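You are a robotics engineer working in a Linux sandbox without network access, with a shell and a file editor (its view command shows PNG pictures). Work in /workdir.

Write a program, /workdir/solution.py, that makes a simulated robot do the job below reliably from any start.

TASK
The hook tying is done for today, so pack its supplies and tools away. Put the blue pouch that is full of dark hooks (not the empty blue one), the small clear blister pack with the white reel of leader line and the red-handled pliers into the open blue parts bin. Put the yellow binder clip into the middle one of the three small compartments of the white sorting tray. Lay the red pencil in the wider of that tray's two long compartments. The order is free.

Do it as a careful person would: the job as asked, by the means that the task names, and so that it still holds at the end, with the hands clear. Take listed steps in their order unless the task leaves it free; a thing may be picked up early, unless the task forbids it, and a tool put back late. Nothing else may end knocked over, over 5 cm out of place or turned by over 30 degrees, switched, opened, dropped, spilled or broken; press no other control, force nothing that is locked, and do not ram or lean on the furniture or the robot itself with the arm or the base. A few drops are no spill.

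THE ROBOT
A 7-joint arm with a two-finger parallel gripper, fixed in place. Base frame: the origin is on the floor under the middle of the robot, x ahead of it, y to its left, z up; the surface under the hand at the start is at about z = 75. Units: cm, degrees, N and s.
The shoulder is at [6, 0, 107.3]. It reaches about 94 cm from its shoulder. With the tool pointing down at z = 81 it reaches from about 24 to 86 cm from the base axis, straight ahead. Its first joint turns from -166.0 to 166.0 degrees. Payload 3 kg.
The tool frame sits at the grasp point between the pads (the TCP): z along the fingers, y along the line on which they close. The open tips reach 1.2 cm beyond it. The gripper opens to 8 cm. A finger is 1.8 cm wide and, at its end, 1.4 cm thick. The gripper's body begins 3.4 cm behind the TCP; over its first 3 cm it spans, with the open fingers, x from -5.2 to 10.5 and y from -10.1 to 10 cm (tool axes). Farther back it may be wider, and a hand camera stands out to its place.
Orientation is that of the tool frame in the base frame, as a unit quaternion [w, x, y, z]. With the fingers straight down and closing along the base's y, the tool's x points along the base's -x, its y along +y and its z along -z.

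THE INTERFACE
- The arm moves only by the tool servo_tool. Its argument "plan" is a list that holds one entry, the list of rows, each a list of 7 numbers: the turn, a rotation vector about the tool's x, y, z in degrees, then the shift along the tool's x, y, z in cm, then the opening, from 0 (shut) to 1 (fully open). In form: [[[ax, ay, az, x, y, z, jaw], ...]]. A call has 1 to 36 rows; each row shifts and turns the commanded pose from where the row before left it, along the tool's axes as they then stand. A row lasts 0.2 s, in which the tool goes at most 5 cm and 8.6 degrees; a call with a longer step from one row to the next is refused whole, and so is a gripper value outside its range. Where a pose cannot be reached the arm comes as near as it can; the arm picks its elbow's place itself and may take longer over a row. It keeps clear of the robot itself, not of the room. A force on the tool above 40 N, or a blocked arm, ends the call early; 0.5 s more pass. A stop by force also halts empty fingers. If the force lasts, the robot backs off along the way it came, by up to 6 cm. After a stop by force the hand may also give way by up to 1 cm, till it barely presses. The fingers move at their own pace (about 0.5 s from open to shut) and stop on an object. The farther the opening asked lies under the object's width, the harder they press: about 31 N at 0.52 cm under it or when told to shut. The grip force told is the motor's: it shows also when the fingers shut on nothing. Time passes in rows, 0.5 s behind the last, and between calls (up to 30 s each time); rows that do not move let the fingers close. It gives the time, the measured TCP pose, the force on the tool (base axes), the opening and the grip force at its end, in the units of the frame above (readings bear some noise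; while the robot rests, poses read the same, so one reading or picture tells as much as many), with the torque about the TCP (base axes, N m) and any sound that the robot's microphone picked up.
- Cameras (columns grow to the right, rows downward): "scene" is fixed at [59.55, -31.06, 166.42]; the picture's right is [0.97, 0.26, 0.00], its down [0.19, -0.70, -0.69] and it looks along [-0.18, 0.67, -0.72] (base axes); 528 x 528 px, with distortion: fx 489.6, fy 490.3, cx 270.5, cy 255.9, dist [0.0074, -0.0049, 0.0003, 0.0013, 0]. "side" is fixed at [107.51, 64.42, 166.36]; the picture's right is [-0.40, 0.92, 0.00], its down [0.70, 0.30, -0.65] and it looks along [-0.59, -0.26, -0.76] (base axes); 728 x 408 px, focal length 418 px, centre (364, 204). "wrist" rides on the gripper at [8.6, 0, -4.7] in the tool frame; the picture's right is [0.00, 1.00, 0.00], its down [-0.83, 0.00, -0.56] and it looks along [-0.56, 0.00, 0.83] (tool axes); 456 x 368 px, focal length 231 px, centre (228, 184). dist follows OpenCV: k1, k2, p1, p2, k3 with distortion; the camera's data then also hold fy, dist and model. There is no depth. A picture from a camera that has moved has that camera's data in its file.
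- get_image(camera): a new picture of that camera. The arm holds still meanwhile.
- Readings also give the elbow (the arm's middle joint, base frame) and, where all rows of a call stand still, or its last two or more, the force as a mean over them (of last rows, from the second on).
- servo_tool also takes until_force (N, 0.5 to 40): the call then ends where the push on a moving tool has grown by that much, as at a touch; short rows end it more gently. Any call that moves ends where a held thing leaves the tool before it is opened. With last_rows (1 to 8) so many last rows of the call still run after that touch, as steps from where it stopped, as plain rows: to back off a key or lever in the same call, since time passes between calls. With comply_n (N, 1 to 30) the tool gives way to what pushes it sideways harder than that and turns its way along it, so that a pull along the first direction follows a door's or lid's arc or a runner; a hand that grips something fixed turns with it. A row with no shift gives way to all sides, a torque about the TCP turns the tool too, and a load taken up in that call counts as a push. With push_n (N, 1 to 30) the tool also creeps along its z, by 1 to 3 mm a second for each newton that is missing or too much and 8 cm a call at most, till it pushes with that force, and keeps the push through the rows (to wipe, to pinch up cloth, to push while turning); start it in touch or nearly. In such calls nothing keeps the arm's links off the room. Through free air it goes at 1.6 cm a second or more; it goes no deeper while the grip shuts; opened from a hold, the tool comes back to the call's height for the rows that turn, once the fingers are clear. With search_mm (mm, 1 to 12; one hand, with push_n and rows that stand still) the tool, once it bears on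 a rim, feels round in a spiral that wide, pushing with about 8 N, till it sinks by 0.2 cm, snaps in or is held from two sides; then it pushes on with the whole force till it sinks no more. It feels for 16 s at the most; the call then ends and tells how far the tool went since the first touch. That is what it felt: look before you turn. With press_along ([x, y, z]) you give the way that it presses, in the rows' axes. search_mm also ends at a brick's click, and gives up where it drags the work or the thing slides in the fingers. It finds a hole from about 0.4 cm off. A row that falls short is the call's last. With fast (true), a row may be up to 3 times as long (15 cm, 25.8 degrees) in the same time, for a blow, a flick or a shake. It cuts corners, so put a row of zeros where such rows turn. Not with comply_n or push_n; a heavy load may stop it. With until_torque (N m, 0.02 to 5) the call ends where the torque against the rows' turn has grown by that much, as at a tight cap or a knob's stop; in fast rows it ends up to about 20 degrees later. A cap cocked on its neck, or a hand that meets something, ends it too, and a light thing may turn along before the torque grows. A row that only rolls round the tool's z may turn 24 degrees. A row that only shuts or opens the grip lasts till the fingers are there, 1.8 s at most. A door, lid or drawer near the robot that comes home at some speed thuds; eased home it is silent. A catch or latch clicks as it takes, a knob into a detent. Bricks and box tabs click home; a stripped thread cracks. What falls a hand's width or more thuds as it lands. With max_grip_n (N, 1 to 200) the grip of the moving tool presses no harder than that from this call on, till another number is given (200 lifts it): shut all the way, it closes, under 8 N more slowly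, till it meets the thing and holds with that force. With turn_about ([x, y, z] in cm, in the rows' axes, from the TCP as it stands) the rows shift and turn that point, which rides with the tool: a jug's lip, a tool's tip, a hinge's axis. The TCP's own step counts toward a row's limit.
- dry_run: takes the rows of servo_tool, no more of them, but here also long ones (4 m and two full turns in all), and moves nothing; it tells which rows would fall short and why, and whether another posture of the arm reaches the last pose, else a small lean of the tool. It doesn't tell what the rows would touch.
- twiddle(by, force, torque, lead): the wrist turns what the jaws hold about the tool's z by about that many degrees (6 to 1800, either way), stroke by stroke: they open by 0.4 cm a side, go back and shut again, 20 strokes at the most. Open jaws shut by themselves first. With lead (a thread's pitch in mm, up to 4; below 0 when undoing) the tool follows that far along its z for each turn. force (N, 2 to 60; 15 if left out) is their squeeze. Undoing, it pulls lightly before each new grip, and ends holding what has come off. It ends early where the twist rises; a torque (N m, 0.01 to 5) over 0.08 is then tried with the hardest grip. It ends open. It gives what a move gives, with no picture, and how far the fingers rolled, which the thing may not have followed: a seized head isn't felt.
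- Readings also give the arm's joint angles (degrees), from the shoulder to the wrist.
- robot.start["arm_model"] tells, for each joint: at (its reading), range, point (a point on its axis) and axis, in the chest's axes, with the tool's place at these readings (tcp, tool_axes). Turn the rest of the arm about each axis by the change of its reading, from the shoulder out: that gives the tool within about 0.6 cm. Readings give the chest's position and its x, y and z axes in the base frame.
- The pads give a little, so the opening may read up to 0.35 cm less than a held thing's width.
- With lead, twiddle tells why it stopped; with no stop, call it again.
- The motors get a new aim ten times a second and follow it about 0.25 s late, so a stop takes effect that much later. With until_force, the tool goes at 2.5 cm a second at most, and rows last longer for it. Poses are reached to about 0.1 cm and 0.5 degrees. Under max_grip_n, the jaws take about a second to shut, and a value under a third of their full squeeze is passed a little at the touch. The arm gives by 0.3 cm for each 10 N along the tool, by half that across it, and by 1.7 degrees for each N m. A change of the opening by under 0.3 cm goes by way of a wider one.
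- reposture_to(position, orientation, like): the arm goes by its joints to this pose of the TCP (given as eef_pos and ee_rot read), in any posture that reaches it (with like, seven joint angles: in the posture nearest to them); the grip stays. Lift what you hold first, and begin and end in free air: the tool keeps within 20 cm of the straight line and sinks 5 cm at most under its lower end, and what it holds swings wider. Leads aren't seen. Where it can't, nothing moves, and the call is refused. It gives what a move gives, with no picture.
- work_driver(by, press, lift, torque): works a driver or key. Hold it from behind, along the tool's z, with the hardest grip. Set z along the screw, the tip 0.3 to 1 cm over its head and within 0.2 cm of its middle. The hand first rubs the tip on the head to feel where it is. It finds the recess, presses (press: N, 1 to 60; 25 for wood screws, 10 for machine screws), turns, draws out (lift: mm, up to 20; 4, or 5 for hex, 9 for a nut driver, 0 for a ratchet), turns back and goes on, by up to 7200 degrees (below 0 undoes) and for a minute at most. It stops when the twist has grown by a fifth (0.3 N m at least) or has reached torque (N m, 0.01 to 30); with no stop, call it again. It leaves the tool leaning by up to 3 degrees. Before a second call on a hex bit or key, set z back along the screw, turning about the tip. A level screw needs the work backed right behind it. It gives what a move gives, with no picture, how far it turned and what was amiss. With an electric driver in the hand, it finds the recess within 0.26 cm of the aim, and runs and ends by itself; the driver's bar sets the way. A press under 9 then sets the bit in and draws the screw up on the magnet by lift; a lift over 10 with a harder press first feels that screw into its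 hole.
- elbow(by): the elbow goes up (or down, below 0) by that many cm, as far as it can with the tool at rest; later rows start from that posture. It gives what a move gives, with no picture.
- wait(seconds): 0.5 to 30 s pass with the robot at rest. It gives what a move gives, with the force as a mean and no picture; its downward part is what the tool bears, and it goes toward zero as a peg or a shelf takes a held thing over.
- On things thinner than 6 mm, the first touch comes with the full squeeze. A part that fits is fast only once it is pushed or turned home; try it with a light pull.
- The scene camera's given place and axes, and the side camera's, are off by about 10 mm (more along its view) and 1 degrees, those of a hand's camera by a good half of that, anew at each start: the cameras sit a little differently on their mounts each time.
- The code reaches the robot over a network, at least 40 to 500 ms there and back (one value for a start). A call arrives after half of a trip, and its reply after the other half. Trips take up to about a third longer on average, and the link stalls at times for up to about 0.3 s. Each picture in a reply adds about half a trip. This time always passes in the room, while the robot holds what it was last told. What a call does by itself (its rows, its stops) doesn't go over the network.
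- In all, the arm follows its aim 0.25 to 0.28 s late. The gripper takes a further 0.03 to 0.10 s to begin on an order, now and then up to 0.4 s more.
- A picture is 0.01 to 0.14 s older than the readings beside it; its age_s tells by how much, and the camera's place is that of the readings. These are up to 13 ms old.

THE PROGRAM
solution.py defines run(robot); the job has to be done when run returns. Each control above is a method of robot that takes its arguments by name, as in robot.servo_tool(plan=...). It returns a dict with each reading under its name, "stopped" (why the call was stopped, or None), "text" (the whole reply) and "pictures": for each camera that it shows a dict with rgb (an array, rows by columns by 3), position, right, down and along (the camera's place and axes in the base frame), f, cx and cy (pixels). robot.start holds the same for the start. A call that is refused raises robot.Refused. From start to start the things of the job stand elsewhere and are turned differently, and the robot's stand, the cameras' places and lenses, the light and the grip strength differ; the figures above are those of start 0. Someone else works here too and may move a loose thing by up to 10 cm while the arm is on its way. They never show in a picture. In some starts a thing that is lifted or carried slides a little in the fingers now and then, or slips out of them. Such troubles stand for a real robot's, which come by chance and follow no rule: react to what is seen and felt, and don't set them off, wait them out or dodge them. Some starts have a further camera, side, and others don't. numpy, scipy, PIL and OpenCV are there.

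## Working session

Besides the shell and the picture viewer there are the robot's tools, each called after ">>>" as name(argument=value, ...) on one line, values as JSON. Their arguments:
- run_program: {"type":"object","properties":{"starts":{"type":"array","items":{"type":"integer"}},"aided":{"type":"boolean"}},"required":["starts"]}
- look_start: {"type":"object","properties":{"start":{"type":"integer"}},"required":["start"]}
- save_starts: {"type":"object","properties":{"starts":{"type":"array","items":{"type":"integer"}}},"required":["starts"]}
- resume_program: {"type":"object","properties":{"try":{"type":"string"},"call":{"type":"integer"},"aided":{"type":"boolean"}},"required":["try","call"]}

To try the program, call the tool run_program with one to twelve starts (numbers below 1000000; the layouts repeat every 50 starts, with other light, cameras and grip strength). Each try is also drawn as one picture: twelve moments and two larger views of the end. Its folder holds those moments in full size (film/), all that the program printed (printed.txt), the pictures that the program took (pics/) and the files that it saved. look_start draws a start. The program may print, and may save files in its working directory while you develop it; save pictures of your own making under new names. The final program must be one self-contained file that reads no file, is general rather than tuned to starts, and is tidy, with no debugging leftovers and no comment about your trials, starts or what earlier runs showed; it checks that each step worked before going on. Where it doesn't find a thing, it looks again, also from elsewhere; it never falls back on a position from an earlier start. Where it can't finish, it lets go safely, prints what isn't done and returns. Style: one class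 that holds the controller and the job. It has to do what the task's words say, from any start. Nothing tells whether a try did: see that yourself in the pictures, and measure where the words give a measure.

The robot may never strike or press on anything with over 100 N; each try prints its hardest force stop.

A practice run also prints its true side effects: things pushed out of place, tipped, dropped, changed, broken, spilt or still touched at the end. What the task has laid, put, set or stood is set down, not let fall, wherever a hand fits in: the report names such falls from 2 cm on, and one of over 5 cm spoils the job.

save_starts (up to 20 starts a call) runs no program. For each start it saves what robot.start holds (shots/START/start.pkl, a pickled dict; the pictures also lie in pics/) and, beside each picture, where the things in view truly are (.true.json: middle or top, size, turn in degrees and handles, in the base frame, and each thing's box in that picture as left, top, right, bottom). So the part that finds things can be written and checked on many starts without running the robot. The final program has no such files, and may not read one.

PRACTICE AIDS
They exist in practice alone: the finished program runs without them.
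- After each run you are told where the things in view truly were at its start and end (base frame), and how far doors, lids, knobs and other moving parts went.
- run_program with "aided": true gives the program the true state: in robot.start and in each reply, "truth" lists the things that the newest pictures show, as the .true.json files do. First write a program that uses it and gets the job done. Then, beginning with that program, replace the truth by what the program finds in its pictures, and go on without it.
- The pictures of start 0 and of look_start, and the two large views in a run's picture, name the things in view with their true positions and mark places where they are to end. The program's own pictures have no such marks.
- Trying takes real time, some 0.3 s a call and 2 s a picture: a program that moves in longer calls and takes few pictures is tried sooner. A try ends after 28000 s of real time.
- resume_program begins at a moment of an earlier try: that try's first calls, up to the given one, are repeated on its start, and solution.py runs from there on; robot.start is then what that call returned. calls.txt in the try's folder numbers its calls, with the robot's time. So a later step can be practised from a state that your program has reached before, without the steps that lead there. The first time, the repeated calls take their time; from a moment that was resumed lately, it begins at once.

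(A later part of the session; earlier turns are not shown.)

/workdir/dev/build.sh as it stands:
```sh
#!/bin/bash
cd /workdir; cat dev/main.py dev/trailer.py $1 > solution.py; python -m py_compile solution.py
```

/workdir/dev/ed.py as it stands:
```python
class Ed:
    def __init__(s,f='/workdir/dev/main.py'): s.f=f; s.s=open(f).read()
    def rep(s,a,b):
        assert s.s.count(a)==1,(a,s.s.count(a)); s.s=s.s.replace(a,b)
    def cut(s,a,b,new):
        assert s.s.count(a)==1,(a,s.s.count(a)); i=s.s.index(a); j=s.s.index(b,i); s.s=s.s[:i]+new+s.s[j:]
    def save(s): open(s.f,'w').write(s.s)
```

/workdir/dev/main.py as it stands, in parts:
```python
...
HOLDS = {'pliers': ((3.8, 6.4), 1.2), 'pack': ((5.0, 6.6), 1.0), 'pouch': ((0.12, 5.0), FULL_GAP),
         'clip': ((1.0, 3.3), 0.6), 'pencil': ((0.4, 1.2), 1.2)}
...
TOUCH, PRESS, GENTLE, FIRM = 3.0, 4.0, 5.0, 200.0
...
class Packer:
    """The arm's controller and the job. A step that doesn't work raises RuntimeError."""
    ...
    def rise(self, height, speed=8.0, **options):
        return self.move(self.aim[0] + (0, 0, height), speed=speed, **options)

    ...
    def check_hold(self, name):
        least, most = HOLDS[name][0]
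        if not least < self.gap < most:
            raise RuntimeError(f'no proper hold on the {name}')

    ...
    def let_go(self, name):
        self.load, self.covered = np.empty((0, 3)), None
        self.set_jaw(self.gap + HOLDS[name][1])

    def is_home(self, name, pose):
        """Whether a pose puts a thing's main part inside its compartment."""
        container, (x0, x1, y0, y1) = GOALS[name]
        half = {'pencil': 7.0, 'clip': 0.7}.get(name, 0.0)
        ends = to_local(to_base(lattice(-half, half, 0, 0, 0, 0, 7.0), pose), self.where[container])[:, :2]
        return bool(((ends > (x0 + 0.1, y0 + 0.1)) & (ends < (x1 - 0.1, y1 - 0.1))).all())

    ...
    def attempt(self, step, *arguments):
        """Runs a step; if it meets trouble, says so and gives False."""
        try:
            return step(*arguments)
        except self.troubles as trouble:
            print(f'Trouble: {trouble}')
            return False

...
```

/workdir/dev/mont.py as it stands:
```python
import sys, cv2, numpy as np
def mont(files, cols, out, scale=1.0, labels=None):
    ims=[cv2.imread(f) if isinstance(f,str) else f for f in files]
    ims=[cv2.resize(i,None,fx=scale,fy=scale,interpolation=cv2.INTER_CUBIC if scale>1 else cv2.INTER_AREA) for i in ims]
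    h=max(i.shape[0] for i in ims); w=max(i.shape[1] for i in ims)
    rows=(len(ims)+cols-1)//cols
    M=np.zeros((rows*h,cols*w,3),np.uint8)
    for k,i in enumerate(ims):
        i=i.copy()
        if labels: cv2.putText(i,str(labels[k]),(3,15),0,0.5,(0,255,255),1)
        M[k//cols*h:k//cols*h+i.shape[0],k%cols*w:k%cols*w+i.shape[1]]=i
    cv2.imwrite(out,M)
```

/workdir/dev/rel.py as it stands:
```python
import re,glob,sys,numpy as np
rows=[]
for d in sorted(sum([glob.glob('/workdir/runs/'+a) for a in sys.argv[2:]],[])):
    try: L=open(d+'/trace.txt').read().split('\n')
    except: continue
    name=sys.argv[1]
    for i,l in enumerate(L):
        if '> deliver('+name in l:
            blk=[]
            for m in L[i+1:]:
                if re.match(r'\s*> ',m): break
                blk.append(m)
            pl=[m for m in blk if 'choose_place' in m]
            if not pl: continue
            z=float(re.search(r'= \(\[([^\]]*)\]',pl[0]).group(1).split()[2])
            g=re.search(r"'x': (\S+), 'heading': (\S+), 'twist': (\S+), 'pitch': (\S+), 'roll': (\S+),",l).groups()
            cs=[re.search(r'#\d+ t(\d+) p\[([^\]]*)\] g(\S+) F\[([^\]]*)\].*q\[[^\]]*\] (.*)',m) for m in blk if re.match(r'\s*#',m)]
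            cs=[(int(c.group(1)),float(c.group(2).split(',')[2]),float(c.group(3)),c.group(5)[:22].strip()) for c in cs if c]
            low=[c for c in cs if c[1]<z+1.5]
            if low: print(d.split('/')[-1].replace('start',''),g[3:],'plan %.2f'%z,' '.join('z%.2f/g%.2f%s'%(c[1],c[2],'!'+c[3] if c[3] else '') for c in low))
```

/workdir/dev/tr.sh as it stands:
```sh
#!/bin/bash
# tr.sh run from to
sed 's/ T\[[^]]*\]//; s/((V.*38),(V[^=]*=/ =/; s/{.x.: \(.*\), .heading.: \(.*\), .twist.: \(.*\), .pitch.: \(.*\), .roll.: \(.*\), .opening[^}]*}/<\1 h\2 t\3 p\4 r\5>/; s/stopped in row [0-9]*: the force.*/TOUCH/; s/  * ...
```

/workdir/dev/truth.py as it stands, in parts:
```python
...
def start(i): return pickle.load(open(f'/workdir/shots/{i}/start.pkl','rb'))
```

```bash
cd /workdir/dev && cat > e40.py <<'EOF'
from ed import Ed
e=Ed()
e.rep('''    def set_jaw(self, opening, rows=3, **options):
''','''    def settle(self, height):
        """Makes up for the small error in height that a move leaves."""
        if abs(height - self.pos[2]) > 0.05:
            self.rise(height - self.pos[2], until_force=TOUCH)

    def set_jaw(self, opening, rows=3, **options):
''')
e.rep('''        elif not -0.04 < short < 0.06:
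            self.rise(-short, until_force=TOUCH)
''','''        else:
            self.settle(pos[2])
''')
e.rep('''            self.rise(0.2)
        self.check_hold(name)
''','''            self.rise(0.2)
        else:
            self.settle(pos[2])
        self.check_hold(name)
''')
e.cut("    def let_go(self","    def is_home(",'''    def let_go(self, name):
        """Opens the fingers. If walls stop them, it eases off so as not to wedge, and tries higher up."""
        self.load, self.covered = np.empty((0, 3)), None
        opening = self.gap + HOLDS[name][1]
        for _ in range(4):
            self.set_jaw(opening)
            if self.gap > self.jaw - 0.15:
                return
            self.set_jaw(max(self.gap - 0.4, 0.0))
            self.rise(0.4)

''')
e.save()
EOF
python e40.py && cat > x_wedge.py <<'EOF'

# provoke: release the pencil with the fingertips between the walls
_cp = Packer.choose_place
def _low(self, name, grip):
    r = _cp(self, name, grip)
    if r is not None and name == 'pencil': r[0][2] -= _DEPTH[0]
    return r
Packer.choose_place = _low
_DEPTH = [0.0]
def MAIN(P):
    _DEPTH[0] = (0.55, 0.8, 1.2)[int(abs(P.robot.start['pictures']['scene']['position'][0]) * 1000) % 3]
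    print('depth', _DEPTH)
    P.attempt(P.survey)
    print(P.attempt(P.pack_away, 'pencil'))
EOF
./build.sh dev/x_wedge.py
```

```text
(no output)
```

>>> run_program(starts=[153,156,163,164,186], aided=true)

```text
start 153: the program ran to its end; ended at 139 s after 60 calls; force stops 0; side effects: none; picture: runs/044_start153/film.png
truly, at the start (base frame, cm): hook pouch middle [57.5, 53.2, 76.0]; blue bin top [59.5, 9.9, 75.4], turned -149.0 degrees; leader line pack middle [38.0, 48.0, 76.0], turned 132.0 degrees; binder clip middle [29.3, 39.6, 75.4], turned -80.0 degrees; rig tray top [10.7, 59.6, 75.4], turned -119.0 degrees; pliers middle [46.8, 32.4, 75.8], turned -36.0 degrees; pencil middle [75.7, 37.4, 75.4], turned -165.0 degrees; rig tray top [15.9, 56.8, 75.4], turned -119.0 degrees; clip jaw middle [29.1, 40.6, 75.9], turned to -0.0 degrees (shut 0.0, open 24.0); sorting tray middle [14.0, 57.8, 76.7], turned -119.0 degrees
truly, at the end (base frame, cm): hook pouch middle [57.5, 53.2, 76.0]; blue bin top [59.5, 9.9, 75.4], turned -149.0 degrees; leader line pack middle [38.0, 48.0, 76.0], turned 132.0 degrees; binder clip middle [29.3, 39.6, 75.4], turned -80.0 degrees; rig tray top [10.7, 59.7, 75.4], turned -118.0 degrees; pliers middle [46.8, 32.4, 75.8], turned -36.0 degrees; pencil middle [15.7, 56.5, 75.8], turned 62.0 degrees; rig tray top [16.0, 56.9, 75.4], turned -118.0 degrees; sorting tray middle [14.1, 57.9, 76.7], turned -118.0 degrees; clip jaw middle [29.1, 40.6, 75.9], turned to -0.0 degrees (shut 0.0, open 24.0); spool of braid middle [26.8, 83.4, 76.1], turned -53.0 degrees; magnifying glass middle [36.7, 72.1, 75.9], turned 35.0 degrees; long wooden rule middle [24.6, 97.0, 75.1], turned 45.0 degrees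; foam board middle [54.7, 54.3, 75.3], turned -54.0 degrees
truly, parts that move: clip jaw turns from 0 (shut) to 24 (open) degrees: -0 at the start, -0 to -0 on the way, -0 at the end
depth [1.2]
True

start 156: the program ran to its end; ended at 124 s after 61 calls; force stops 0; side effects: none; picture: runs/044_start156/film.png
truly, at the start (base frame, cm): hook pouch middle [50.5, 60.3, 76.0]; blue bin top [60.8, 7.0, 75.4], turned -23.0 degrees; leader line pack middle [29.5, 57.6, 76.0], turned -132.0 degrees; binder clip middle [29.2, 39.5, 75.4], turned -159.0 degrees; rig tray top [7.4, 72.1, 75.4], turned 149.0 degrees; pliers middle [36.8, 28.7, 75.8], turned -1.0 degrees; pencil middle [57.5, 36.2, 75.4], turned -62.0 degrees; rig tray top [4.4, 67.1, 75.4], turned 149.0 degrees; clip jaw middle [30.2, 39.9, 75.9], turned to -0.0 degrees (shut 0.0, open 24.0)
truly, at the end (base frame, cm): hook pouch middle [50.5, 60.3, 76.0]; blue bin top [60.8, 7.0, 75.4], turned -23.0 degrees; leader line pack middle [29.5, 57.6, 76.0], turned -132.0 degrees; binder clip middle [29.2, 39.5, 75.4], turned -159.0 degrees; rig tray top [7.4, 72.1, 75.4], turned 149.0 degrees; pliers middle [36.8, 28.7, 75.8], turned -1.0 degrees; pencil middle [4.4, 66.7, 75.8], turned 147.0 degrees; rig tray top [4.4, 67.1, 75.4], turned 149.0 degrees; sorting tray middle [5.5, 68.9, 76.7], turned 149.0 degrees; spool of braid middle [19.8, 90.5, 76.1], turned -53.0 degrees; magnifying glass middle [29.7, 79.2, 75.9], turned 35.0 degrees; long wooden rule middle [17.6, 104.0, 75.1], turned 45.0 degrees; clip jaw middle [30.2, 39.9, 75.9], turned to -0.0 degrees (shut 0.0, open 24.0)
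truly, parts that move: clip jaw turns from 0 (shut) to 24 (open) degrees: -0 at the start, -0 to -0 on the way, -0 at the end
depth [1.2]
Trouble: no proper hold on the pencil
True

start 163: the program ran to its end; ended at 153 s after 64 calls; force stops 0; side effects: none; picture: runs/044_start163/film.png
truly, at the start (base frame, cm): hook pouch middle [57.5, 53.2, 76.0]; blue bin top [75.9, 9.6, 75.4], turned -68.0 degrees; leader line pack middle [29.5, 44.7, 76.0], turned -147.0 degrees; binder clip middle [44.7, 46.1, 75.4], turned 159.0 degrees; rig tray top [11.1, 61.3, 75.4], turned -147.0 degrees; pliers middle [33.0, 27.4, 75.8], turned -30.0 degrees; pencil middle [77.3, 46.4, 75.4], turned 79.0 degrees; rig tray top [14.3, 56.3, 75.4], turned -147.0 degrees; sorting tray middle [13.1, 58.1, 76.7], turned -147.0 degrees
truly, at the end (base frame, cm): hook pouch middle [57.5, 53.2, 76.0]; blue bin top [75.9, 9.6, 75.4], turned -68.0 degrees; leader line pack middle [29.5, 44.7, 76.0], turned -147.0 degrees; binder clip middle [44.7, 46.1, 75.4], turned 159.0 degrees; rig tray top [11.0, 61.4, 75.4], turned -147.0 degrees; pliers middle [33.0, 27.4, 75.8], turned -30.0 degrees; pencil middle [14.8, 56.6, 75.8], turned -148.0 degrees; rig tray top [14.3, 56.4, 75.4], turned -147.0 degrees; sorting tray middle [13.1, 58.2, 76.7], turned -147.0 degrees; spool of braid middle [26.8, 83.4, 76.1], turned -53.0 degrees; magnifying glass middle [36.7, 72.1, 75.9], turned 35.0 degrees; clip jaw middle [45.7, 45.7, 75.9], turned to -0.0 degrees (shut 0.0, open 24.0)
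truly, parts that move: clip jaw turns from 0 (shut) to 24 (open) degrees: -0 at the start, -0 to -0 on the way, -0 at the end
depth [1.2]
True

start 164: the program ran to its end; ended at 145 s after 63 calls; force stops 0; side effects: none; picture: runs/044_start164/film.png
truly, at the start (base frame, cm): hook pouch middle [54.0, 63.8, 76.0]; blue bin top [70.1, 17.5, 75.4], turned -51.0 degrees; leader line pack middle [35.1, 59.5, 76.0], turned 39.0 degrees; binder clip middle [31.6, 36.8, 75.4], turned 100.0 degrees; rig tray top [7.0, 67.1, 75.4], turned -136.0 degrees; pliers middle [42.4, 27.6, 75.8], turned -48.0 degrees; pencil middle [58.1, 32.6, 75.4], turned -4.0 degrees; rig tray top [11.1, 62.8, 75.4], turned -136.0 degrees; clip jaw middle [31.8, 35.8, 75.9], turned to -0.0 degrees (shut 0.0, open 24.0)
truly, at the end (base frame, cm): hook pouch middle [54.0, 63.8, 76.0]; blue bin top [70.1, 17.5, 75.4], turned -51.0 degrees; leader line pack middle [35.1, 59.5, 76.0], turned 39.0 degrees; binder clip middle [31.6, 36.8, 75.4], turned 100.0 degrees; rig tray top [7.0, 67.1, 75.4], turned -136.0 degrees; pliers middle [42.4, 27.6, 75.8], turned -48.0 degrees; pencil middle [11.7, 63.4, 75.8], turned -136.0 degrees; rig tray top [11.1, 62.8, 75.4], turned -136.0 degrees; sorting tray middle [9.6, 64.3, 76.7], turned -136.0 degrees; magnifying glass middle [33.2, 82.7, 75.9], turned 35.0 degrees; clip jaw middle [31.8, 35.8, 75.9], turned to -0.0 degrees (shut 0.0, open 24.0); foam board middle [51.1, 64.9, 75.3], turned -54.0 degrees
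truly, parts that move: clip jaw turns from 0 (shut) to 24 (open) degrees: -0 at the start, -0 to -0 on the way, -0 at the end
depth [1.2]
True

start 186: the program ran to its end; ended at 185 s after 71 calls; force stops 0; side effects: none; picture: runs/044_start186/film.png
truly, at the start (base frame, cm): hook pouch middle [54.0, 56.7, 76.0]; blue bin top [66.1, 8.0, 75.4], turned 162.0 degrees; leader line pack middle [28.5, 45.6, 76.0], turned 173.0 degrees; binder clip middle [19.2, 53.4, 75.4], turned -167.0 degrees; rig tray top [5.3, 60.7, 75.4], turned 13.0 degrees; pliers middle [34.0, 31.1, 75.8], turned -107.0 degrees; pencil middle [68.4, 47.1, 75.4], turned -152.0 degrees; rig tray top [4.0, 66.5, 75.4], turned 13.0 degrees
truly, at the end (base frame, cm): hook pouch middle [54.0, 56.7, 76.0]; blue bin top [66.1, 8.0, 75.4], turned 162.0 degrees; leader line pack middle [28.5, 45.6, 76.0], turned 173.0 degrees; binder clip middle [19.2, 53.4, 75.4], turned -167.0 degrees; rig tray top [5.3, 60.9, 75.4], turned 13.0 degrees; pliers middle [34.0, 31.1, 75.8], turned -107.0 degrees; pencil middle [4.7, 66.9, 75.8], turned -166.0 degrees; rig tray top [4.0, 66.7, 75.4], turned 13.0 degrees; sorting tray middle [4.5, 64.6, 76.7], turned 13.0 degrees; clip jaw middle [20.2, 53.6, 75.9], turned to -0.0 degrees (shut 0.0, open 24.0); spool of braid middle [23.3, 87.0, 76.1], turned -53.0 degrees; magnifying glass middle [33.2, 75.7, 75.9], turned 35.0 degrees; long wooden rule middle [21.1, 100.5, 75.1], turned 45.0 degrees
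truly, parts that move: clip jaw turns from 0 (shut) to 24 (open) degrees: -0 at the start, -0 to -0 on the way, -0 at the end
depth [0.55]
Trouble: no proper hold on the pencil
True
```

```bash
cd /workdir && python dev/rel.py pencil "044*"; for r in 044_start156 044_start186; do n=$(grep -n '> find(pencil' runs/$r/trace.txt | head -1 | cut -d: -f1); W=150 dev/tr.sh $r $n | grep -v choose_place | sed 's/ q\[[^]]*\]//' | head -40; done
```

```text
044_153 ('0', '0') plan 78.60 z78.51/g0.51 z78.50/g0.51 z78.52/g1.24 z78.52/g0.83 z78.97/g0.83 z78.97/g1.29 z78.97/g0.70 z79.42/g0.70 z79.58/g1.72
044_163 ('-10', '0') plan 78.41 z78.67/g0.59 z78.36/g0.65 z78.35/g1.25 z78.35/g0.77 z78.76/g0.77 z78.75/g1.28 z78.75/g0.79 z79.10/g0.79 z79.09/g1.32 z79.19/g0.77 z79.52/g0.77 z79.51/g1.80
044_164 ('0', '0') plan 78.60 z78.71/g0.52 z78.64/g0.52 z78.61/g1.26 z78.53/g0.88 z78.91/g0.88 z78.90/g1.24 z78.92/g0.83 z79.43/g0.83 z79.40/g1.42 z79.40/g0.85 z79.70/g0.85 z79.82/g1.66
044_186 ('20', '0') plan 79.42 z79.71/g0.53 z79.40/g0.53 z79.40/g1.30 z79.40/g0.80 z79.63/g0.80 z79.68/g1.68
> find(pencil)
 #37 t80 p[53.68, 36.91, 92.39] g8.01 F[-0.5, -0.5, 0.3] 
 match(pencil,V17,[ 57.94 35.61 75. 116. ],14) = (1.18,[ 57.82 35.79 75. 117.99])
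find = True
> choose_grip(pencil)
choose_grip = <-6 h180 t0 p0 r0>
> pick(pencil,<-6 h180 t0 p0 r0>)
 #39 t90 p[60.57, 30.34, 85.31] g2.58 F[0.3, -0.7, 0.3] 
 #41 t92 p[60.57, 30.57, 79.56] g2.58 F[0.3, 0.6, 1.3] 
 #43 t94 p[60.61, 30.51, 77.19] g2.58 F[1.0, -0.8, 0.5] 
 #44 t96 p[60.68, 30.37, 76.33] g2.58 F[0.2, 0.1, -0.1] 
 #45 t98 p[60.68, 30.37, 76.32] g0.61 F[-0.2, 0.1, 0.6] 
 #46 t99 p[60.66, 30.41, 78.29] g0.61 F[0.5, 0.0, 0.9] 
 #47 t101 p[60.67, 30.43, 84.24] g0.61 F[-0.1, 0.0, 0.4] 
> deliver(pencil,<-6 h180 t0 p0 r0>)
 #48 t109 p[-0.46, 69.72, 94.58] g0.00 F[-0.4, 0.0, 0.7] 
 elbow #49 t110 p[-0.54, 69.69, 94.56] g0.00 F[-0.1, 0.6, 0.8] ['out of reach, approached as far as the arm can: row 1'
 rim_in_view(tray) = 1.00
! deliver RuntimeError('no proper hold on the pencil')
> recover(pencil)
 #51 t111 p[-0.52, 69.7, 94.61] g0.00 F[0.2, 0.2, -0.6] stopped in row 1: the held thing left the tool; the commande 
 #52 t113 p[-0.49, 69.72, 94.71] g0.00 F[-0.3, 0.7, 0.1] 
 #53 t114 p[-0.5, 69.71, 94.7] g0.00 F[0.1, 0.4, 0.6] 
 #54 t115 p[-0.49, 69.71, 94.7] g1.17 F[0.4, -0.6, 0.1] 
 #55 t117 p[-0.48, 69.7, 100.66] g1.17 F[0.8, 0.0, 0.4] 
> find(tray)
 #56 t120 p[1.68, 71.21, 95.36] g8.00 F[-0.4, -0.4, 0.1] 
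 match(tray,V21,[ 5.51 68.84 75. 149.13],14) = (1.00,[ 5.51 68.87 74.97 149.17])
find = True
> find(pencil)
 #58 t121 p[2.56, 67.96, 92.4] g8.00 F[0.3, 0.0, -0.5] 
 match(pencil,V22,[ 6.41 65.68 75.65 118.07],14) = (0.83,[ 3.84 67.11 75. 146.74])
find = True
> lies_in_place(pencil)
 #60 t124 p[0.49, 69.38, 92.32] g8.00 F[0.5, 0.9, 0.5] 
 match(tray,V23,[ 5.51 68.87 74.97 149.17],12) = (1.00,[ 5.47 68.85 74.97 149.08])
 match(pencil,V23,[ 5.47 68.85 74.97 149.08],11,75.40) = (0.77,[ 3.89 67.1 75.4 146.98])
 shows_inside(pencil,V23) = True
lies_in_place = True
mount [-0.44 0.46 -0.81 -0.46 -1.04 -0.23] cpu 21
> find(pencil)
 #35 t102 p[64.65, 50.35, 92.24] g8.01 F[0.0, 0.0, 1.4] 
 match(pencil,V17,[67.65 46.73 75. 28. ],14) = (1.16,[67.92 46.75 75. 27.9 ])
find = True
> choose_grip(pencil)
choose_grip = <-6 h180 t0 p0 r0>
> pick(pencil,<-6 h180 t0 p0 r0>)
 #37 t109 p[62.69, 43.85, 85.24] g2.57 F[1.0, 0.0, 0.3] 
 #39 t112 p[62.69, 44.08, 79.7] g2.57 F[-0.6, -1.2, -0.3] 
 #41 t114 p[62.63, 43.97, 77.25] g2.57 F[-0.1, 0.0, -0.5] 
 #42 t116 p[62.49, 43.97, 76.7] g2.57 F[0.8, 0.0, -0.1] TOUCH
 #43 t118 p[62.49, 43.97, 76.7] g2.57 F[-0.4, -0.3, 0.0] 
 #44 t120 p[62.62, 43.95, 76.97] g0.00 F[1.0, -0.9, 4.6] 
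! pick RuntimeError('no proper hold on the pencil')
> recover(pencil)
 #45 t122 p[62.6, 43.94, 76.98] g1.23 F[-0.1, 0.0, 0.3] 
 #46 t124 p[62.73, 43.91, 82.77] g1.23 F[-0.3, 0.4, -0.3] 
> find(tray)
 #47 t129 p[0.67, 62.55, 95.5] g8.01 F[-0.1, 0.9, -0.7] 
 match(tray,V20,[ 4.39 64.39 75. 12.84],14) = (1.00,[ 4.41 64.36 75. 12.8 ])
find = True
> find(pencil)
 #49 t134 p[63.55, 47.47, 92.23] g8.01 F[1.2, -0.5, 0.4] 
 match(pencil,V21,[67.9 46.76 75.55 27.96],14) = (0.83,[66.42 47.19 75. 29.94])
find = True
> choose_grip(pencil)
choose_grip = <6 h180 t0 p20 r0>
> pick(pencil,<6 h180 t0 p20 r0>)
 #51 t139 p[71.51, 49.94, 85.65] g2.59 F[-0.9, 0.0, 0.1] 
 #53 t143 p[72.18, 50.56, 80.02] g2.59 F[0.3, 0.2, 0.9] 
 #55 t146 p[72.12, 50.49, 77.53] g2.59 F[0.2, 0.3, -0.1] 
 #56 t148 p[72.16, 50.47, 76.59] g2.59 F[1.3, -0.1, 0.1] 
 #57 t150 p[72.21, 50.55, 76.63] g2.59 F[-0.2, 0.0, -0.4] 
 #58 t151 p[72.24, 50.56, 76.69] g0.53 F[1.0, 1.1, 1.1] 
 #59 t153 p[72.27, 50.5, 78.57] g0.53 F[-0.2, 0.4, 0.2] 
 #60 t156 p[72.16, 50.57, 84.54] g0.53 F[-0.2, 0.4, 0.1] 
> deliver(pencil,<6 h180 t0 p20 r0>)
 #61 t162 p[9.31, 67.6, 94.46] g0.53 F[-0.4, 0.5, 0.5] 
 rim_in_view(tray) = 1.00
 #63 t171 p[9.19, 67.64, 79.71] g0.53 F[-0.1, -0.3, 0.0] 
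```

```bash
cd /workdir && dev/build.sh && cp dev/main.py dev/main_v10.py
```

```text
(no output)
```

>>> run_program(starts=[188,238,203,206,209,216,219,221,222,223,225,227], aided=true)

```text
start 188: the program ran to its end; ended at 455 s after 182 calls; force stops 0; side effects: hook was pushed out of place; hook was pushed out of place; hook was pushed out of place; hook was pushed out of place; hook was pushed out of place; hook was pushed out of place; picture: runs/045_start188/film.png
truly, at the start (base frame, cm): hook pouch middle [73.3, 16.9, 76.0]; blue bin top [51.9, -16.9, 75.4], turned -67.0 degrees; leader line pack middle [55.9, 24.1, 76.0], turned -3.0 degrees; rig tray top [44.8, 59.5, 75.4], turned -5.0 degrees; pliers middle [47.3, 11.5, 75.8], turned -88.0 degrees; pencil middle [92.3, -12.1, 75.4], turned 89.0 degrees; rig tray top [45.3, 65.4, 75.4], turned -5.0 degrees
truly, at the end (base frame, cm): hook pouch middle [50.2, -17.6, 79.7]; blue bin top [51.9, -16.9, 75.4], turned -67.0 degrees; leader line pack middle [48.9, -16.6, 77.8], turned -157.0 degrees; rig tray top [44.7, 59.5, 75.4], turned -5.0 degrees; pliers middle [51.6, -17.8, 76.2], turned 23.0 degrees; pencil middle [45.8, 65.2, 75.8], turned 175.0 degrees; rig tray top [45.2, 65.4, 75.4], turned -5.0 degrees; clip jaw middle [44.6, 58.8, 76.3], turned to -0.0 degrees (shut 0.0, open 24.0); sorting tray middle [45.0, 63.3, 76.7], turned -5.0 degrees
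truly, parts that move: clip jaw turns from 0 (shut) to 24 (open) degrees: -0 at the start, -0 to -0 on the way, -0 at the end
Everything is put away.

start 238: the program ran to its end; ended at 433 s after 186 calls; force stops 0; side effects: hook was pushed out of place; hook was pushed out of place; hook was pushed out of place; hook was pushed out of place; hook was pushed out of place; hook was pushed out of place; picture: runs/045_start238/film.png
truly, at the start (base frame, cm): hook pouch middle [73.3, 16.9, 76.0]; blue bin top [51.9, -16.9, 75.4], turned -67.0 degrees; leader line pack middle [55.9, 24.1, 76.0], turned -3.0 degrees; binder clip middle [49.8, 33.7, 75.4], turned 20.0 degrees; rig tray top [44.8, 59.5, 75.4], turned -5.0 degrees; pliers middle [47.3, 11.5, 75.8], turned -88.0 degrees; pencil middle [92.3, -12.1, 75.4], turned 89.0 degrees; rig tray top [45.3, 65.4, 75.4], turned -5.0 degrees; parts bin middle [51.9, -16.9, 81.2], turned -67.0 degrees
truly, at the end (base frame, cm): hook pouch middle [51.2, -17.9, 79.6]; blue bin top [51.9, -16.9, 75.4], turned -67.0 degrees; leader line pack middle [49.2, -16.4, 77.8], turned -157.0 degrees; binder clip middle [44.5, 59.9, 75.8], turned 91.0 degrees; rig tray top [44.8, 59.5, 75.4], turned -5.0 degrees; pliers middle [51.8, -17.7, 76.2], turned 24.0 degrees; pencil middle [47.3, 65.0, 75.8], turned -5.0 degrees; rig tray top [45.3, 65.4, 75.4], turned -5.0 degrees; clip jaw middle [44.6, 58.9, 76.3], turned to -0.0 degrees (shut 0.0, open 24.0); sorting tray middle [45.1, 63.3, 76.7], turned -5.0 degrees
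truly, parts that move: clip jaw turns from 0 (shut) to 24 (open) degrees: -0 at the start, -0 to -0 on the way, -0 at the end
Trouble: stopped in row 1: the held thing left the tool; the commanded pose is now the measured one
Trouble: stopped in row 25: the held thing left the tool; the commanded pose is now the measured one
Everything is put away.

start 203: the program ran to its end; ended at 463 s after 196 calls; force stops 1, the hardest at 40 N; side effects: none; picture: runs/045_start203/film.png
truly, at the start (base frame, cm): hook pouch middle [57.5, 53.2, 76.0]; blue bin top [59.5, 9.9, 75.4], turned -149.0 degrees; leader line pack middle [38.0, 48.0, 76.0], turned 132.0 degrees; binder clip middle [29.3, 39.6, 75.4], turned -80.0 degrees; rig tray top [10.7, 59.6, 75.4], turned -119.0 degrees; pliers middle [46.8, 32.4, 75.8], turned -36.0 degrees; pencil middle [75.7, 37.4, 75.4], turned -165.0 degrees; rig tray top [15.9, 56.8, 75.4], turned -119.0 degrees; clip jaw middle [29.1, 40.6, 75.9], turned to -0.0 degrees (shut 0.0, open 24.0)
truly, at the end (base frame, cm): hook pouch middle [57.4, 13.4, 79.6]; blue bin top [59.5, 9.9, 75.4], turned -149.0 degrees; leader line pack middle [57.2, 11.6, 77.8], turned -59.0 degrees; binder clip middle [11.0, 59.6, 75.8], turned -29.0 degrees; rig tray top [10.7, 59.6, 75.4], turned -119.0 degrees; pliers middle [60.3, 9.8, 76.2], turned 122.0 degrees; pencil middle [16.0, 57.2, 75.8], turned -118.0 degrees; rig tray top [15.9, 56.8, 75.4], turned -119.0 degrees; sorting tray middle [14.0, 57.8, 76.7], turned -119.0 degrees; clip jaw middle [10.1, 60.1, 76.3], turned to -0.0 degrees (shut 0.0, open 24.0)
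truly, parts that move: clip jaw turns from 0 (shut) to 24 (open) degrees: -0 at the start, -0 to -0 on the way, -0 at the end
Trouble: stopped in row 1: the held thing left the tool; the commanded pose is now the measured one
Trouble: stopped in row 13: the held thing left the tool; the commanded pose is now the measured one
Trouble: no proper hold on the pencil
Everything is put away.

start 206: the program ran to its end; ended at 353 s after 152 calls; force stops 0; side effects: none; picture: runs/045_start206/film.png
truly, at the start (base frame, cm): hook pouch middle [50.5, 60.3, 76.0]; blue bin top [60.8, 6.9, 75.4], turned -23.0 degrees; leader line pack middle [29.5, 57.6, 76.0], turned -132.0 degrees; binder clip middle [29.3, 39.5, 75.4], turned -159.0 degrees; rig tray top [7.5, 72.1, 75.4], turned 149.0 degrees; pliers middle [36.8, 28.7, 75.8], turned -1.0 degrees; pencil middle [57.6, 36.2, 75.4], turned -62.0 degrees; rig tray top [4.4, 67.0, 75.4], turned 149.0 degrees
truly, at the end (base frame, cm): hook pouch middle [62.3, 3.4, 78.3]; blue bin top [60.8, 6.9, 75.4], turned -23.0 degrees; leader line pack middle [58.0, 5.5, 77.8], turned 66.0 degrees; binder clip middle [7.4, 72.0, 75.8], turned 151.0 degrees; rig tray top [7.4, 72.0, 75.4], turned 149.0 degrees; pliers middle [61.7, 6.7, 76.2], turned 66.0 degrees; pencil middle [4.4, 66.7, 75.8], turned 149.0 degrees; rig tray top [4.4, 66.9, 75.4], turned 149.0 degrees; sorting tray middle [5.5, 68.8, 76.7], turned 149.0 degrees; clip jaw middle [8.2, 71.5, 76.3], turned to -0.0 degrees (shut 0.0, open 24.0)
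truly, parts that move: clip jaw turns from 0 (shut) to 24 (open) degrees: -0 at the start, -0 to -0 on the way, -0 at the end
Trouble: the pliers did not stay in place
Everything is put away.

start 209: the program ran to its end; ended at 369 s after 152 calls; force stops 1, the hardest at 40 N; side effects: none; picture: runs/045_start209/film.png
truly, at the start (base frame, cm): hook pouch middle [61.1, 56.7, 76.0]; blue bin top [61.8, 11.9, 75.4], turned 33.0 degrees; leader line pack middle [25.5, 45.1, 76.0], turned 155.0 degrees; binder clip middle [50.2, 43.1, 75.4], turned -140.0 degrees; rig tray top [7.7, 57.2, 75.4], turned -47.0 degrees; pliers middle [41.9, 29.0, 75.8], turned 69.0 degrees; pencil middle [65.9, 39.3, 75.4], turned -136.0 degrees; rig tray top [12.0, 61.3, 75.4], turned -47.0 degrees; parts bin middle [61.8, 11.9, 81.2], turned 33.0 degrees
truly, at the end (base frame, cm): hook pouch middle [63.1, 11.1, 79.8]; leader line pack middle [62.2, 9.0, 77.8], turned -57.0 degrees; binder clip middle [7.6, 57.3, 75.8], turned 133.0 degrees; rig tray top [7.7, 57.3, 75.4], turned -47.0 degrees; pliers middle [62.7, 11.8, 76.2], turned 123.0 degrees; pencil middle [11.9, 61.3, 75.8], turned 133.0 degrees; rig tray top [12.1, 61.3, 75.4], turned -47.0 degrees; clip jaw middle [8.3, 56.6, 76.3], turned to -0.0 degrees (shut 0.0, open 24.0); sorting tray middle [10.5, 59.9, 76.7], turned -47.0 degrees
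truly, parts that move: clip jaw turns from 0 (shut) to 24 (open) degrees: -0 at the start, -0 to -0 on the way, -0 at the end
Trouble: the pack did not stay in place
Everything is put away.

start 216: the program ran to its end; ended at 321 s after 135 calls; force stops 0; side effects: none; picture: runs/045_start216/film.png
truly, at the start (base frame, cm): hook pouch middle [54.0, 49.7, 76.0]; blue bin top [66.6, 9.1, 75.4], turned 135.0 degrees; leader line pack middle [35.9, 42.2, 76.0], turned -152.0 degrees; binder clip middle [32.6, 20.8, 75.4], turned 56.0 degrees; rig tray top [8.8, 51.1, 75.4], turned -97.0 degrees; pliers middle [46.6, 26.4, 75.8], turned 44.0 degrees; pencil middle [68.9, 40.2, 75.4], turned -69.0 degrees; rig tray top [14.7, 50.4, 75.4], turned -97.0 degrees; clip jaw middle [32.0, 19.9, 75.9], turned to -0.0 degrees (shut 0.0, open 24.0)
truly, at the end (base frame, cm): hook pouch middle [65.2, 10.9, 77.9]; blue bin top [66.6, 9.1, 75.4], turned 135.0 degrees; leader line pack middle [70.0, 9.3, 77.8], turned -131.0 degrees; binder clip middle [8.8, 51.4, 75.8], turned 172.0 degrees; rig tray top [8.8, 51.1, 75.4], turned -97.0 degrees; pliers middle [67.3, 8.7, 76.2], turned 44.0 degrees; pencil middle [14.7, 50.1, 75.8], turned 82.0 degrees; rig tray top [14.7, 50.4, 75.4], turned -97.0 degrees; sorting tray middle [12.6, 50.6, 76.7], turned -97.0 degrees; clip jaw middle [9.8, 51.2, 76.3], turned to -0.0 degrees (shut 0.0, open 24.0); magnifying glass middle [33.2, 68.6, 75.9], turned 35.0 degrees
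truly, parts that move: clip jaw turns from 0 (shut) to 24 (open) degrees: -0 at the start, -0 to -0 on the way, -0 at the end
Everything is put away.

start 219: the program ran to its end; ended at 315 s after 137 calls; force stops 0; side effects: none; picture: runs/045_start219/film.png
truly, at the start (base frame, cm): hook pouch middle [57.5, 53.2, 76.0]; blue bin top [77.6, 16.9, 75.4], turned -133.0 degrees; leader line pack middle [35.3, 27.3, 76.0], turned 13.0 degrees; binder clip middle [40.3, 40.4, 75.4], turned -180.0 degrees; rig tray top [13.2, 56.6, 75.4], turned -56.0 degrees; pliers middle [48.8, 25.1, 75.8], turned -137.0 degrees; pencil middle [62.4, 36.8, 75.4], turned -160.0 degrees; rig tray top [18.1, 59.9, 75.4], turned -56.0 degrees
truly, at the end (base frame, cm): hook pouch middle [76.4, 18.9, 80.5]; blue bin top [77.6, 16.9, 75.4], turned -133.0 degrees; leader line pack middle [75.7, 18.7, 77.9], turned -43.0 degrees; binder clip middle [12.9, 57.1, 75.8], turned 124.0 degrees; rig tray top [13.3, 56.7, 75.4], turned -56.0 degrees; pliers middle [77.8, 17.8, 76.2], turned 136.0 degrees; pencil middle [18.5, 60.1, 75.8], turned 124.0 degrees; rig tray top [18.3, 60.0, 75.4], turned -56.0 degrees; clip jaw middle [13.5, 56.3, 76.3], turned to -0.0 degrees (shut 0.0, open 24.0); sorting tray middle [16.5, 58.8, 76.7], turned -56.0 degrees
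truly, parts that move: clip jaw turns from 0 (shut) to 24 (open) degrees: -0 at the start, -0 to -0 on the way, -0 at the end
Everything is put away.

start 221: the program ran to its end; ended at 323 s after 157 calls; force stops 0; side effects: none; picture: runs/045_start221/film.png
truly, at the start (base frame, cm): hook pouch middle [54.0, 56.7, 76.0]; blue bin top [75.7, 25.6, 75.4], turned -134.0 degrees; leader line pack middle [28.4, 55.7, 76.0], turned 110.0 degrees; binder clip middle [22.5, 67.0, 75.4], turned 101.0 degrees; rig tray top [-0.1, 61.3, 75.4], turned -61.0 degrees; pliers middle [40.8, 34.3, 75.8], turned 175.0 degrees; pencil middle [67.2, 45.4, 75.4], turned 73.0 degrees; rig tray top [5.0, 64.2, 75.4], turned -61.0 degrees
truly, at the end (base frame, cm): hook pouch middle [72.8, 29.6, 79.1]; blue bin top [75.7, 25.6, 75.4], turned -134.0 degrees; leader line pack middle [72.4, 26.4, 77.8], turned -43.0 degrees; binder clip middle [-0.3, 61.4, 75.8], turned -150.0 degrees; rig tray top [-0.2, 61.3, 75.4], turned -61.0 degrees; pliers middle [75.8, 26.4, 76.2], turned 136.0 degrees; pencil middle [5.3, 63.4, 75.8], turned 120.0 degrees; rig tray top [5.0, 64.2, 75.4], turned -61.0 degrees; clip jaw middle [0.6, 61.9, 76.3], turned to -0.0 degrees (shut 0.0, open 24.0); sorting tray middle [3.2, 63.2, 76.7], turned -61.0 degrees
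truly, parts that move: clip jaw turns from 0 (shut) to 24 (open) degrees: -0 at the start, -0 to -0 on the way, -0 at the end
Trouble: stopped in row 9: the held thing left the tool; the commanded pose is now the measured one
Everything is put away.

start 222: the program ran to its end; ended at 319 s after 154 calls; force stops 0; side effects: none; picture: runs/045_start222/film.png
truly, at the start (base frame, cm): hook pouch middle [54.0, 56.7, 76.0]; leader line pack middle [29.1, 45.3, 76.0], turned 23.0 degrees; rig tray top [8.0, 58.9, 75.4], turned -96.0 degrees; pliers middle [47.1, 24.1, 75.8], turned 62.0 degrees; pencil middle [68.3, 46.1, 75.5], turned 13.0 degrees; rig tray top [13.9, 58.3, 75.4], turned -96.0 degrees; parts bin middle [69.8, 13.9, 81.2], turned 31.0 degrees
truly, at the end (base frame, cm): hook pouch middle [71.4, 12.5, 80.4]; leader line pack middle [69.6, 11.1, 77.8], turned -59.0 degrees; binder clip middle [7.8, 59.5, 75.8], turned 167.0 degrees; rig tray top [8.0, 59.1, 75.4], turned -96.0 degrees; pliers middle [70.4, 14.1, 76.2], turned 120.0 degrees; pencil middle [14.1, 60.1, 75.8], turned -96.0 degrees; rig tray top [13.9, 58.5, 75.4], turned -96.0 degrees; sorting tray middle [11.8, 58.7, 76.7], turned -96.0 degrees; clip jaw middle [8.8, 59.3, 76.3], turned to -0.0 degrees (shut 0.0, open 24.0)
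truly, parts that move: clip jaw turns from 0 (shut) to 24 (open) degrees: -0 at the start, -0 to -0 on the way, -0 at the end
Trouble: the pliers did not stay in place
Everything is put away.

start 223: the program ran to its end; ended at 376 s after 167 calls; force stops 0; side effects: none; picture: runs/045_start223/film.png
truly, at the start (base frame, cm): hook pouch middle [78.3, 6.9, 76.0]; blue bin top [56.5, -33.6, 75.4], turned -35.0 degrees; leader line pack middle [42.2, 25.6, 76.0], turned 106.0 degrees; binder clip middle [42.7, -4.8, 75.4], turned -23.0 degrees; rig tray top [46.1, 47.8, 75.4], turned -107.0 degrees; pliers middle [54.7, -2.4, 75.8], turned -92.0 degrees; pencil middle [85.2, -14.4, 75.4], turned -86.0 degrees; rig tray top [51.7, 46.1, 75.4], turned -107.0 degrees
truly, at the end (base frame, cm): hook pouch middle [54.4, -35.2, 80.3]; blue bin top [56.5, -33.6, 75.4], turned -35.0 degrees; leader line pack middle [53.8, -35.6, 77.8], turned -35.0 degrees; binder clip middle [45.4, 48.0, 75.8], turned 160.0 degrees; rig tray top [46.1, 47.8, 75.4], turned -107.0 degrees; pliers middle [56.3, -35.1, 76.2], turned 56.0 degrees; pencil middle [51.8, 46.8, 75.8], turned -107.0 degrees; rig tray top [51.7, 46.0, 75.4], turned -107.0 degrees; clip jaw middle [46.3, 47.6, 76.3], turned to -0.0 degrees (shut 0.0, open 24.0); sorting tray middle [49.7, 46.7, 76.7], turned -107.0 degrees
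truly, parts that move: clip jaw turns from 0 (shut) to 24 (open) degrees: -0 at the start, -0 to -0 on the way, -0 at the end
Trouble: the pack did not stay in place
Trouble: stopped in row 22: the held thing left the tool; the commanded pose is now the measured one
Everything is put away.

start 225: the program ran to its end; ended at 306 s after 136 calls; force stops 0; side effects: none; picture: runs/045_start225/film.png
truly, at the start (base frame, cm): hook pouch middle [50.5, 60.3, 76.0]; blue bin top [70.1, 18.9, 75.4], turned 89.0 degrees; leader line pack middle [35.9, 49.7, 76.0], turned -42.0 degrees; binder clip middle [9.2, 46.4, 75.4], turned 115.0 degrees; rig tray top [0.2, 75.8, 75.4], turned 163.0 degrees; pliers middle [34.6, 24.2, 75.8], turned 125.0 degrees; pencil middle [67.5, 45.6, 75.4], turned 138.0 degrees; rig tray top [-1.5, 70.1, 75.4], turned 163.0 degrees; clip jaw middle [9.6, 45.4, 75.9], turned to -0.0 degrees (shut 0.0, open 24.0)
truly, at the end (base frame, cm): hook pouch middle [72.3, 18.4, 79.8]; blue bin top [70.1, 18.9, 75.4], turned 89.0 degrees; leader line pack middle [72.9, 17.6, 77.8], turned 178.0 degrees; binder clip middle [0.8, 76.1, 75.8], turned 73.0 degrees; rig tray top [0.5, 75.7, 75.4], turned 163.0 degrees; pliers middle [70.4, 18.0, 76.2], turned -2.0 degrees; pencil middle [-1.1, 70.0, 75.8], turned 163.0 degrees; rig tray top [-1.2, 70.1, 75.4], turned 163.0 degrees; sorting tray middle [-0.6, 72.1, 76.7], turned 163.0 degrees; clip jaw middle [0.5, 75.2, 76.3], turned to -0.0 degrees (shut 0.0, open 24.0)
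truly, parts that move: clip jaw turns from 0 (shut) to 24 (open) degrees: -0 at the start, -0 to -0 on the way, -0 at the end
Everything is put away.

start 227: the program ran to its end; ended at 331 s after 135 calls; force stops 0; side effects: pencil was let fall 2 cm into its place; picture: runs/045_start227/film.png
truly, at the start (base frame, cm): hook pouch middle [57.5, 60.3, 76.0]; blue bin top [79.9, 12.8, 75.4], turned 84.0 degrees; leader line pack middle [33.1, 57.9, 76.0], turned -77.0 degrees; binder clip middle [35.0, 34.3, 75.4], turned -161.0 degrees; rig tray top [12.8, 61.5, 75.4], turned 48.0 degrees; pliers middle [57.7, 25.1, 75.8], turned 2.0 degrees; pencil middle [64.1, 39.1, 75.4], turned 131.0 degrees; rig tray top [8.4, 65.4, 75.4], turned 48.0 degrees
truly, at the end (base frame, cm): hook pouch middle [84.2, 14.7, 77.9]; leader line pack middle [82.3, 10.6, 77.9], turned 173.0 degrees; binder clip middle [12.8, 61.3, 75.8], turned 138.0 degrees; rig tray top [12.8, 61.5, 75.4], turned 48.0 degrees; pliers middle [80.2, 11.7, 76.2], turned -5.0 degrees; pencil middle [9.1, 66.0, 75.8], turned -132.0 degrees; rig tray top [8.4, 65.4, 75.4], turned 48.0 degrees; clip jaw middle [13.5, 60.6, 76.3], turned to -0.0 degrees (shut 0.0, open 24.0); sorting tray middle [9.9, 64.0, 76.7], turned 48.0 degrees
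truly, parts that move: clip jaw turns from 0 (shut) to 24 (open) degrees: -0 at the start, -0 to -0 on the way, -0 at the end
Everything is put away.
```

```bash
cd /workdir && python dev/rel.py pencil "045*"; for r in 045_start188 045_start238; do n=$(grep -n '> find(pencil' runs/$r/trace.txt | head -1 | cut -d: -f1); W=150 dev/tr.sh $r $n | grep -v '^ *#' | grep -E 'pencil' | grep -v -E 'choose_place|> find|> choose|recover|push_free' | head -12; done; cat runs/041_start38/printed.txt; cat dev/sv2.py
```

```text
045_188 ('0', '0') plan 79.77 z79.93/g0.65 z79.84/g0.65 z79.84/g1.84
045_203 ('0', '0') plan 79.80 z79.67/g0.67 z79.83/g0.67 z79.82/g1.88
045_206 ('0', '0') plan 79.80 z79.77/g0.64 z79.76/g1.84
045_209 ('0', '0') plan 79.77 z79.73/g0.61 z79.75/g1.78
045_216 ('0', '0') plan 79.78 z79.83/g0.63 z79.73/g0.63 z79.73/g1.78
045_219 ('0', '0') plan 79.74 z80.00/g0.67 z79.75/g0.67 z79.75/g1.83
045_221 ('10', '0') plan 79.91 z79.73/g0.64 z79.93/g0.64 z79.93/g1.83
045_222 ('0', '0') plan 79.88 z80.26/g0.51!stopped in row 32: the z80.39/g0.51 z80.39/g1.74
045_223 ('10', '0') plan 79.57 z79.32/g0.52 z79.63/g0.52 z79.64/g1.75
045_225 ('0', '0') plan 79.76 z79.87/g0.62 z79.78/g0.62 z79.78/g1.83
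045_227 ('0', '0') plan 79.84 z79.50/g0.58 z79.85/g0.58 z79.87/g1.78
 match(pencil,V43,[ 92.54 -11.09 75. 88. ],14) = (0.86,[ 92.23 -11.7 75. 89.1 ])
 choose_push(pencil) = ([ 90.15 -16.42 76.66],R,8.00,[-5. 0.08 0. ])
 match(pencil,V46,[ 89.73 -11.66 75. 89.1 ],14) = (1.09,[ 88.5 -12.2 75. 84.27])
 choose_push(pencil) = ([ 90.27 -10.42 76.64],R,0.00,[-4.98 0.5 0. ])
 match(pencil,V49,[ 86.01 -11.95 75. 84.27],14) = (1.14,[ 85.15 -12.18 75. 154.55])
> pick(pencil,<6 h0 t0 p0 r0>)
> deliver(pencil,<6 h0 t0 p0 r0>)
> lies_in_place(pencil)
 match(pencil,V53,[ 44.97 63.3 75. 355.47],11,75.40) = (0.75,[ 45. 65.31 75.4 176.01])
 shows_inside(pencil,V53) = True
 match(pencil,V42,[ 93.21 -12.51 75. 88. ],14) = (0.69,[ 92.27 -11.46 75. 88.94])
 choose_push(pencil) = ([ 90.22 -14.18 76.66],R,8.00,[-5. 0.09 0. ])
 match(pencil,V45,[ 89.77 -11.42 75. 88.94],14) = (1.14,[ 88.24 -12.88 75. 129.05])
> pick(pencil,<6 h0 t0 p0 r0>)
 match(pencil,V49,[ 88.26 -12.8 75.88 129.17],14) = (1.07,[ 88.13 -12.26 75. 130.46])
> pick(pencil,<6 h180 t0 p0 r0>)
> deliver(pencil,<6 h180 t0 p0 r0>)
 match(pencil,V54,[ 54.52 57.61 75.37 130.08],14) = (0.82,[ 47.49 65.05 75. 175.28])
 match(pencil,V55,[ 47.49 65.05 75. 175.28],14) = (0.73,[ 47.57 64.91 75. 174.59])
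> lies_in_place(pencil)
 match(pencil,V56,[ 45.2 63.19 75. 355.57],11,75.40) = (0.76,[ 48.01 64.85 75.4 174.76])
 shows_inside(pencil,V56) = True
Trouble: no proper hold on the pencil
Trouble: stopped in row 5: the held thing left the tool; the commanded pose is now the measured one
Everything is put away.
import sys,glob,pickle,cv2,numpy as np; sys.path.insert(0,'/workdir/dev')
from mont import mont
# sv2.py cols scale run:idx,idx run:idx ...
ims=[];labs=[]
for a in sys.argv[3:]:
    r,ii=a.split(':'); L=pickle.load(open('/workdir/runs/'+r+'/log.pkl','rb'))
    for k in [k for a in ii.split(',') for k in (range(int(a.split('-')[0]),int(a.split('-')[1])+1) if '-' in a else [int(a)]) if k<len(L)]:
        ims.append(cv2.resize(L[k]['pic']['rgb'][...,::-1].copy(),(456,368))); labs.append(r.replace('start','')+' V%d'%k)
mont(ims,int(sys.argv[1]),'/workdir/dev/a.png',scale=float(sys.argv[2]),labels=labs)
```

```bash
cd /workdir && python dev/sv2.py 4 0.85 045_start188:43,44,46,49 045_start238:42,43,45,49
```

```text
(no output)
```

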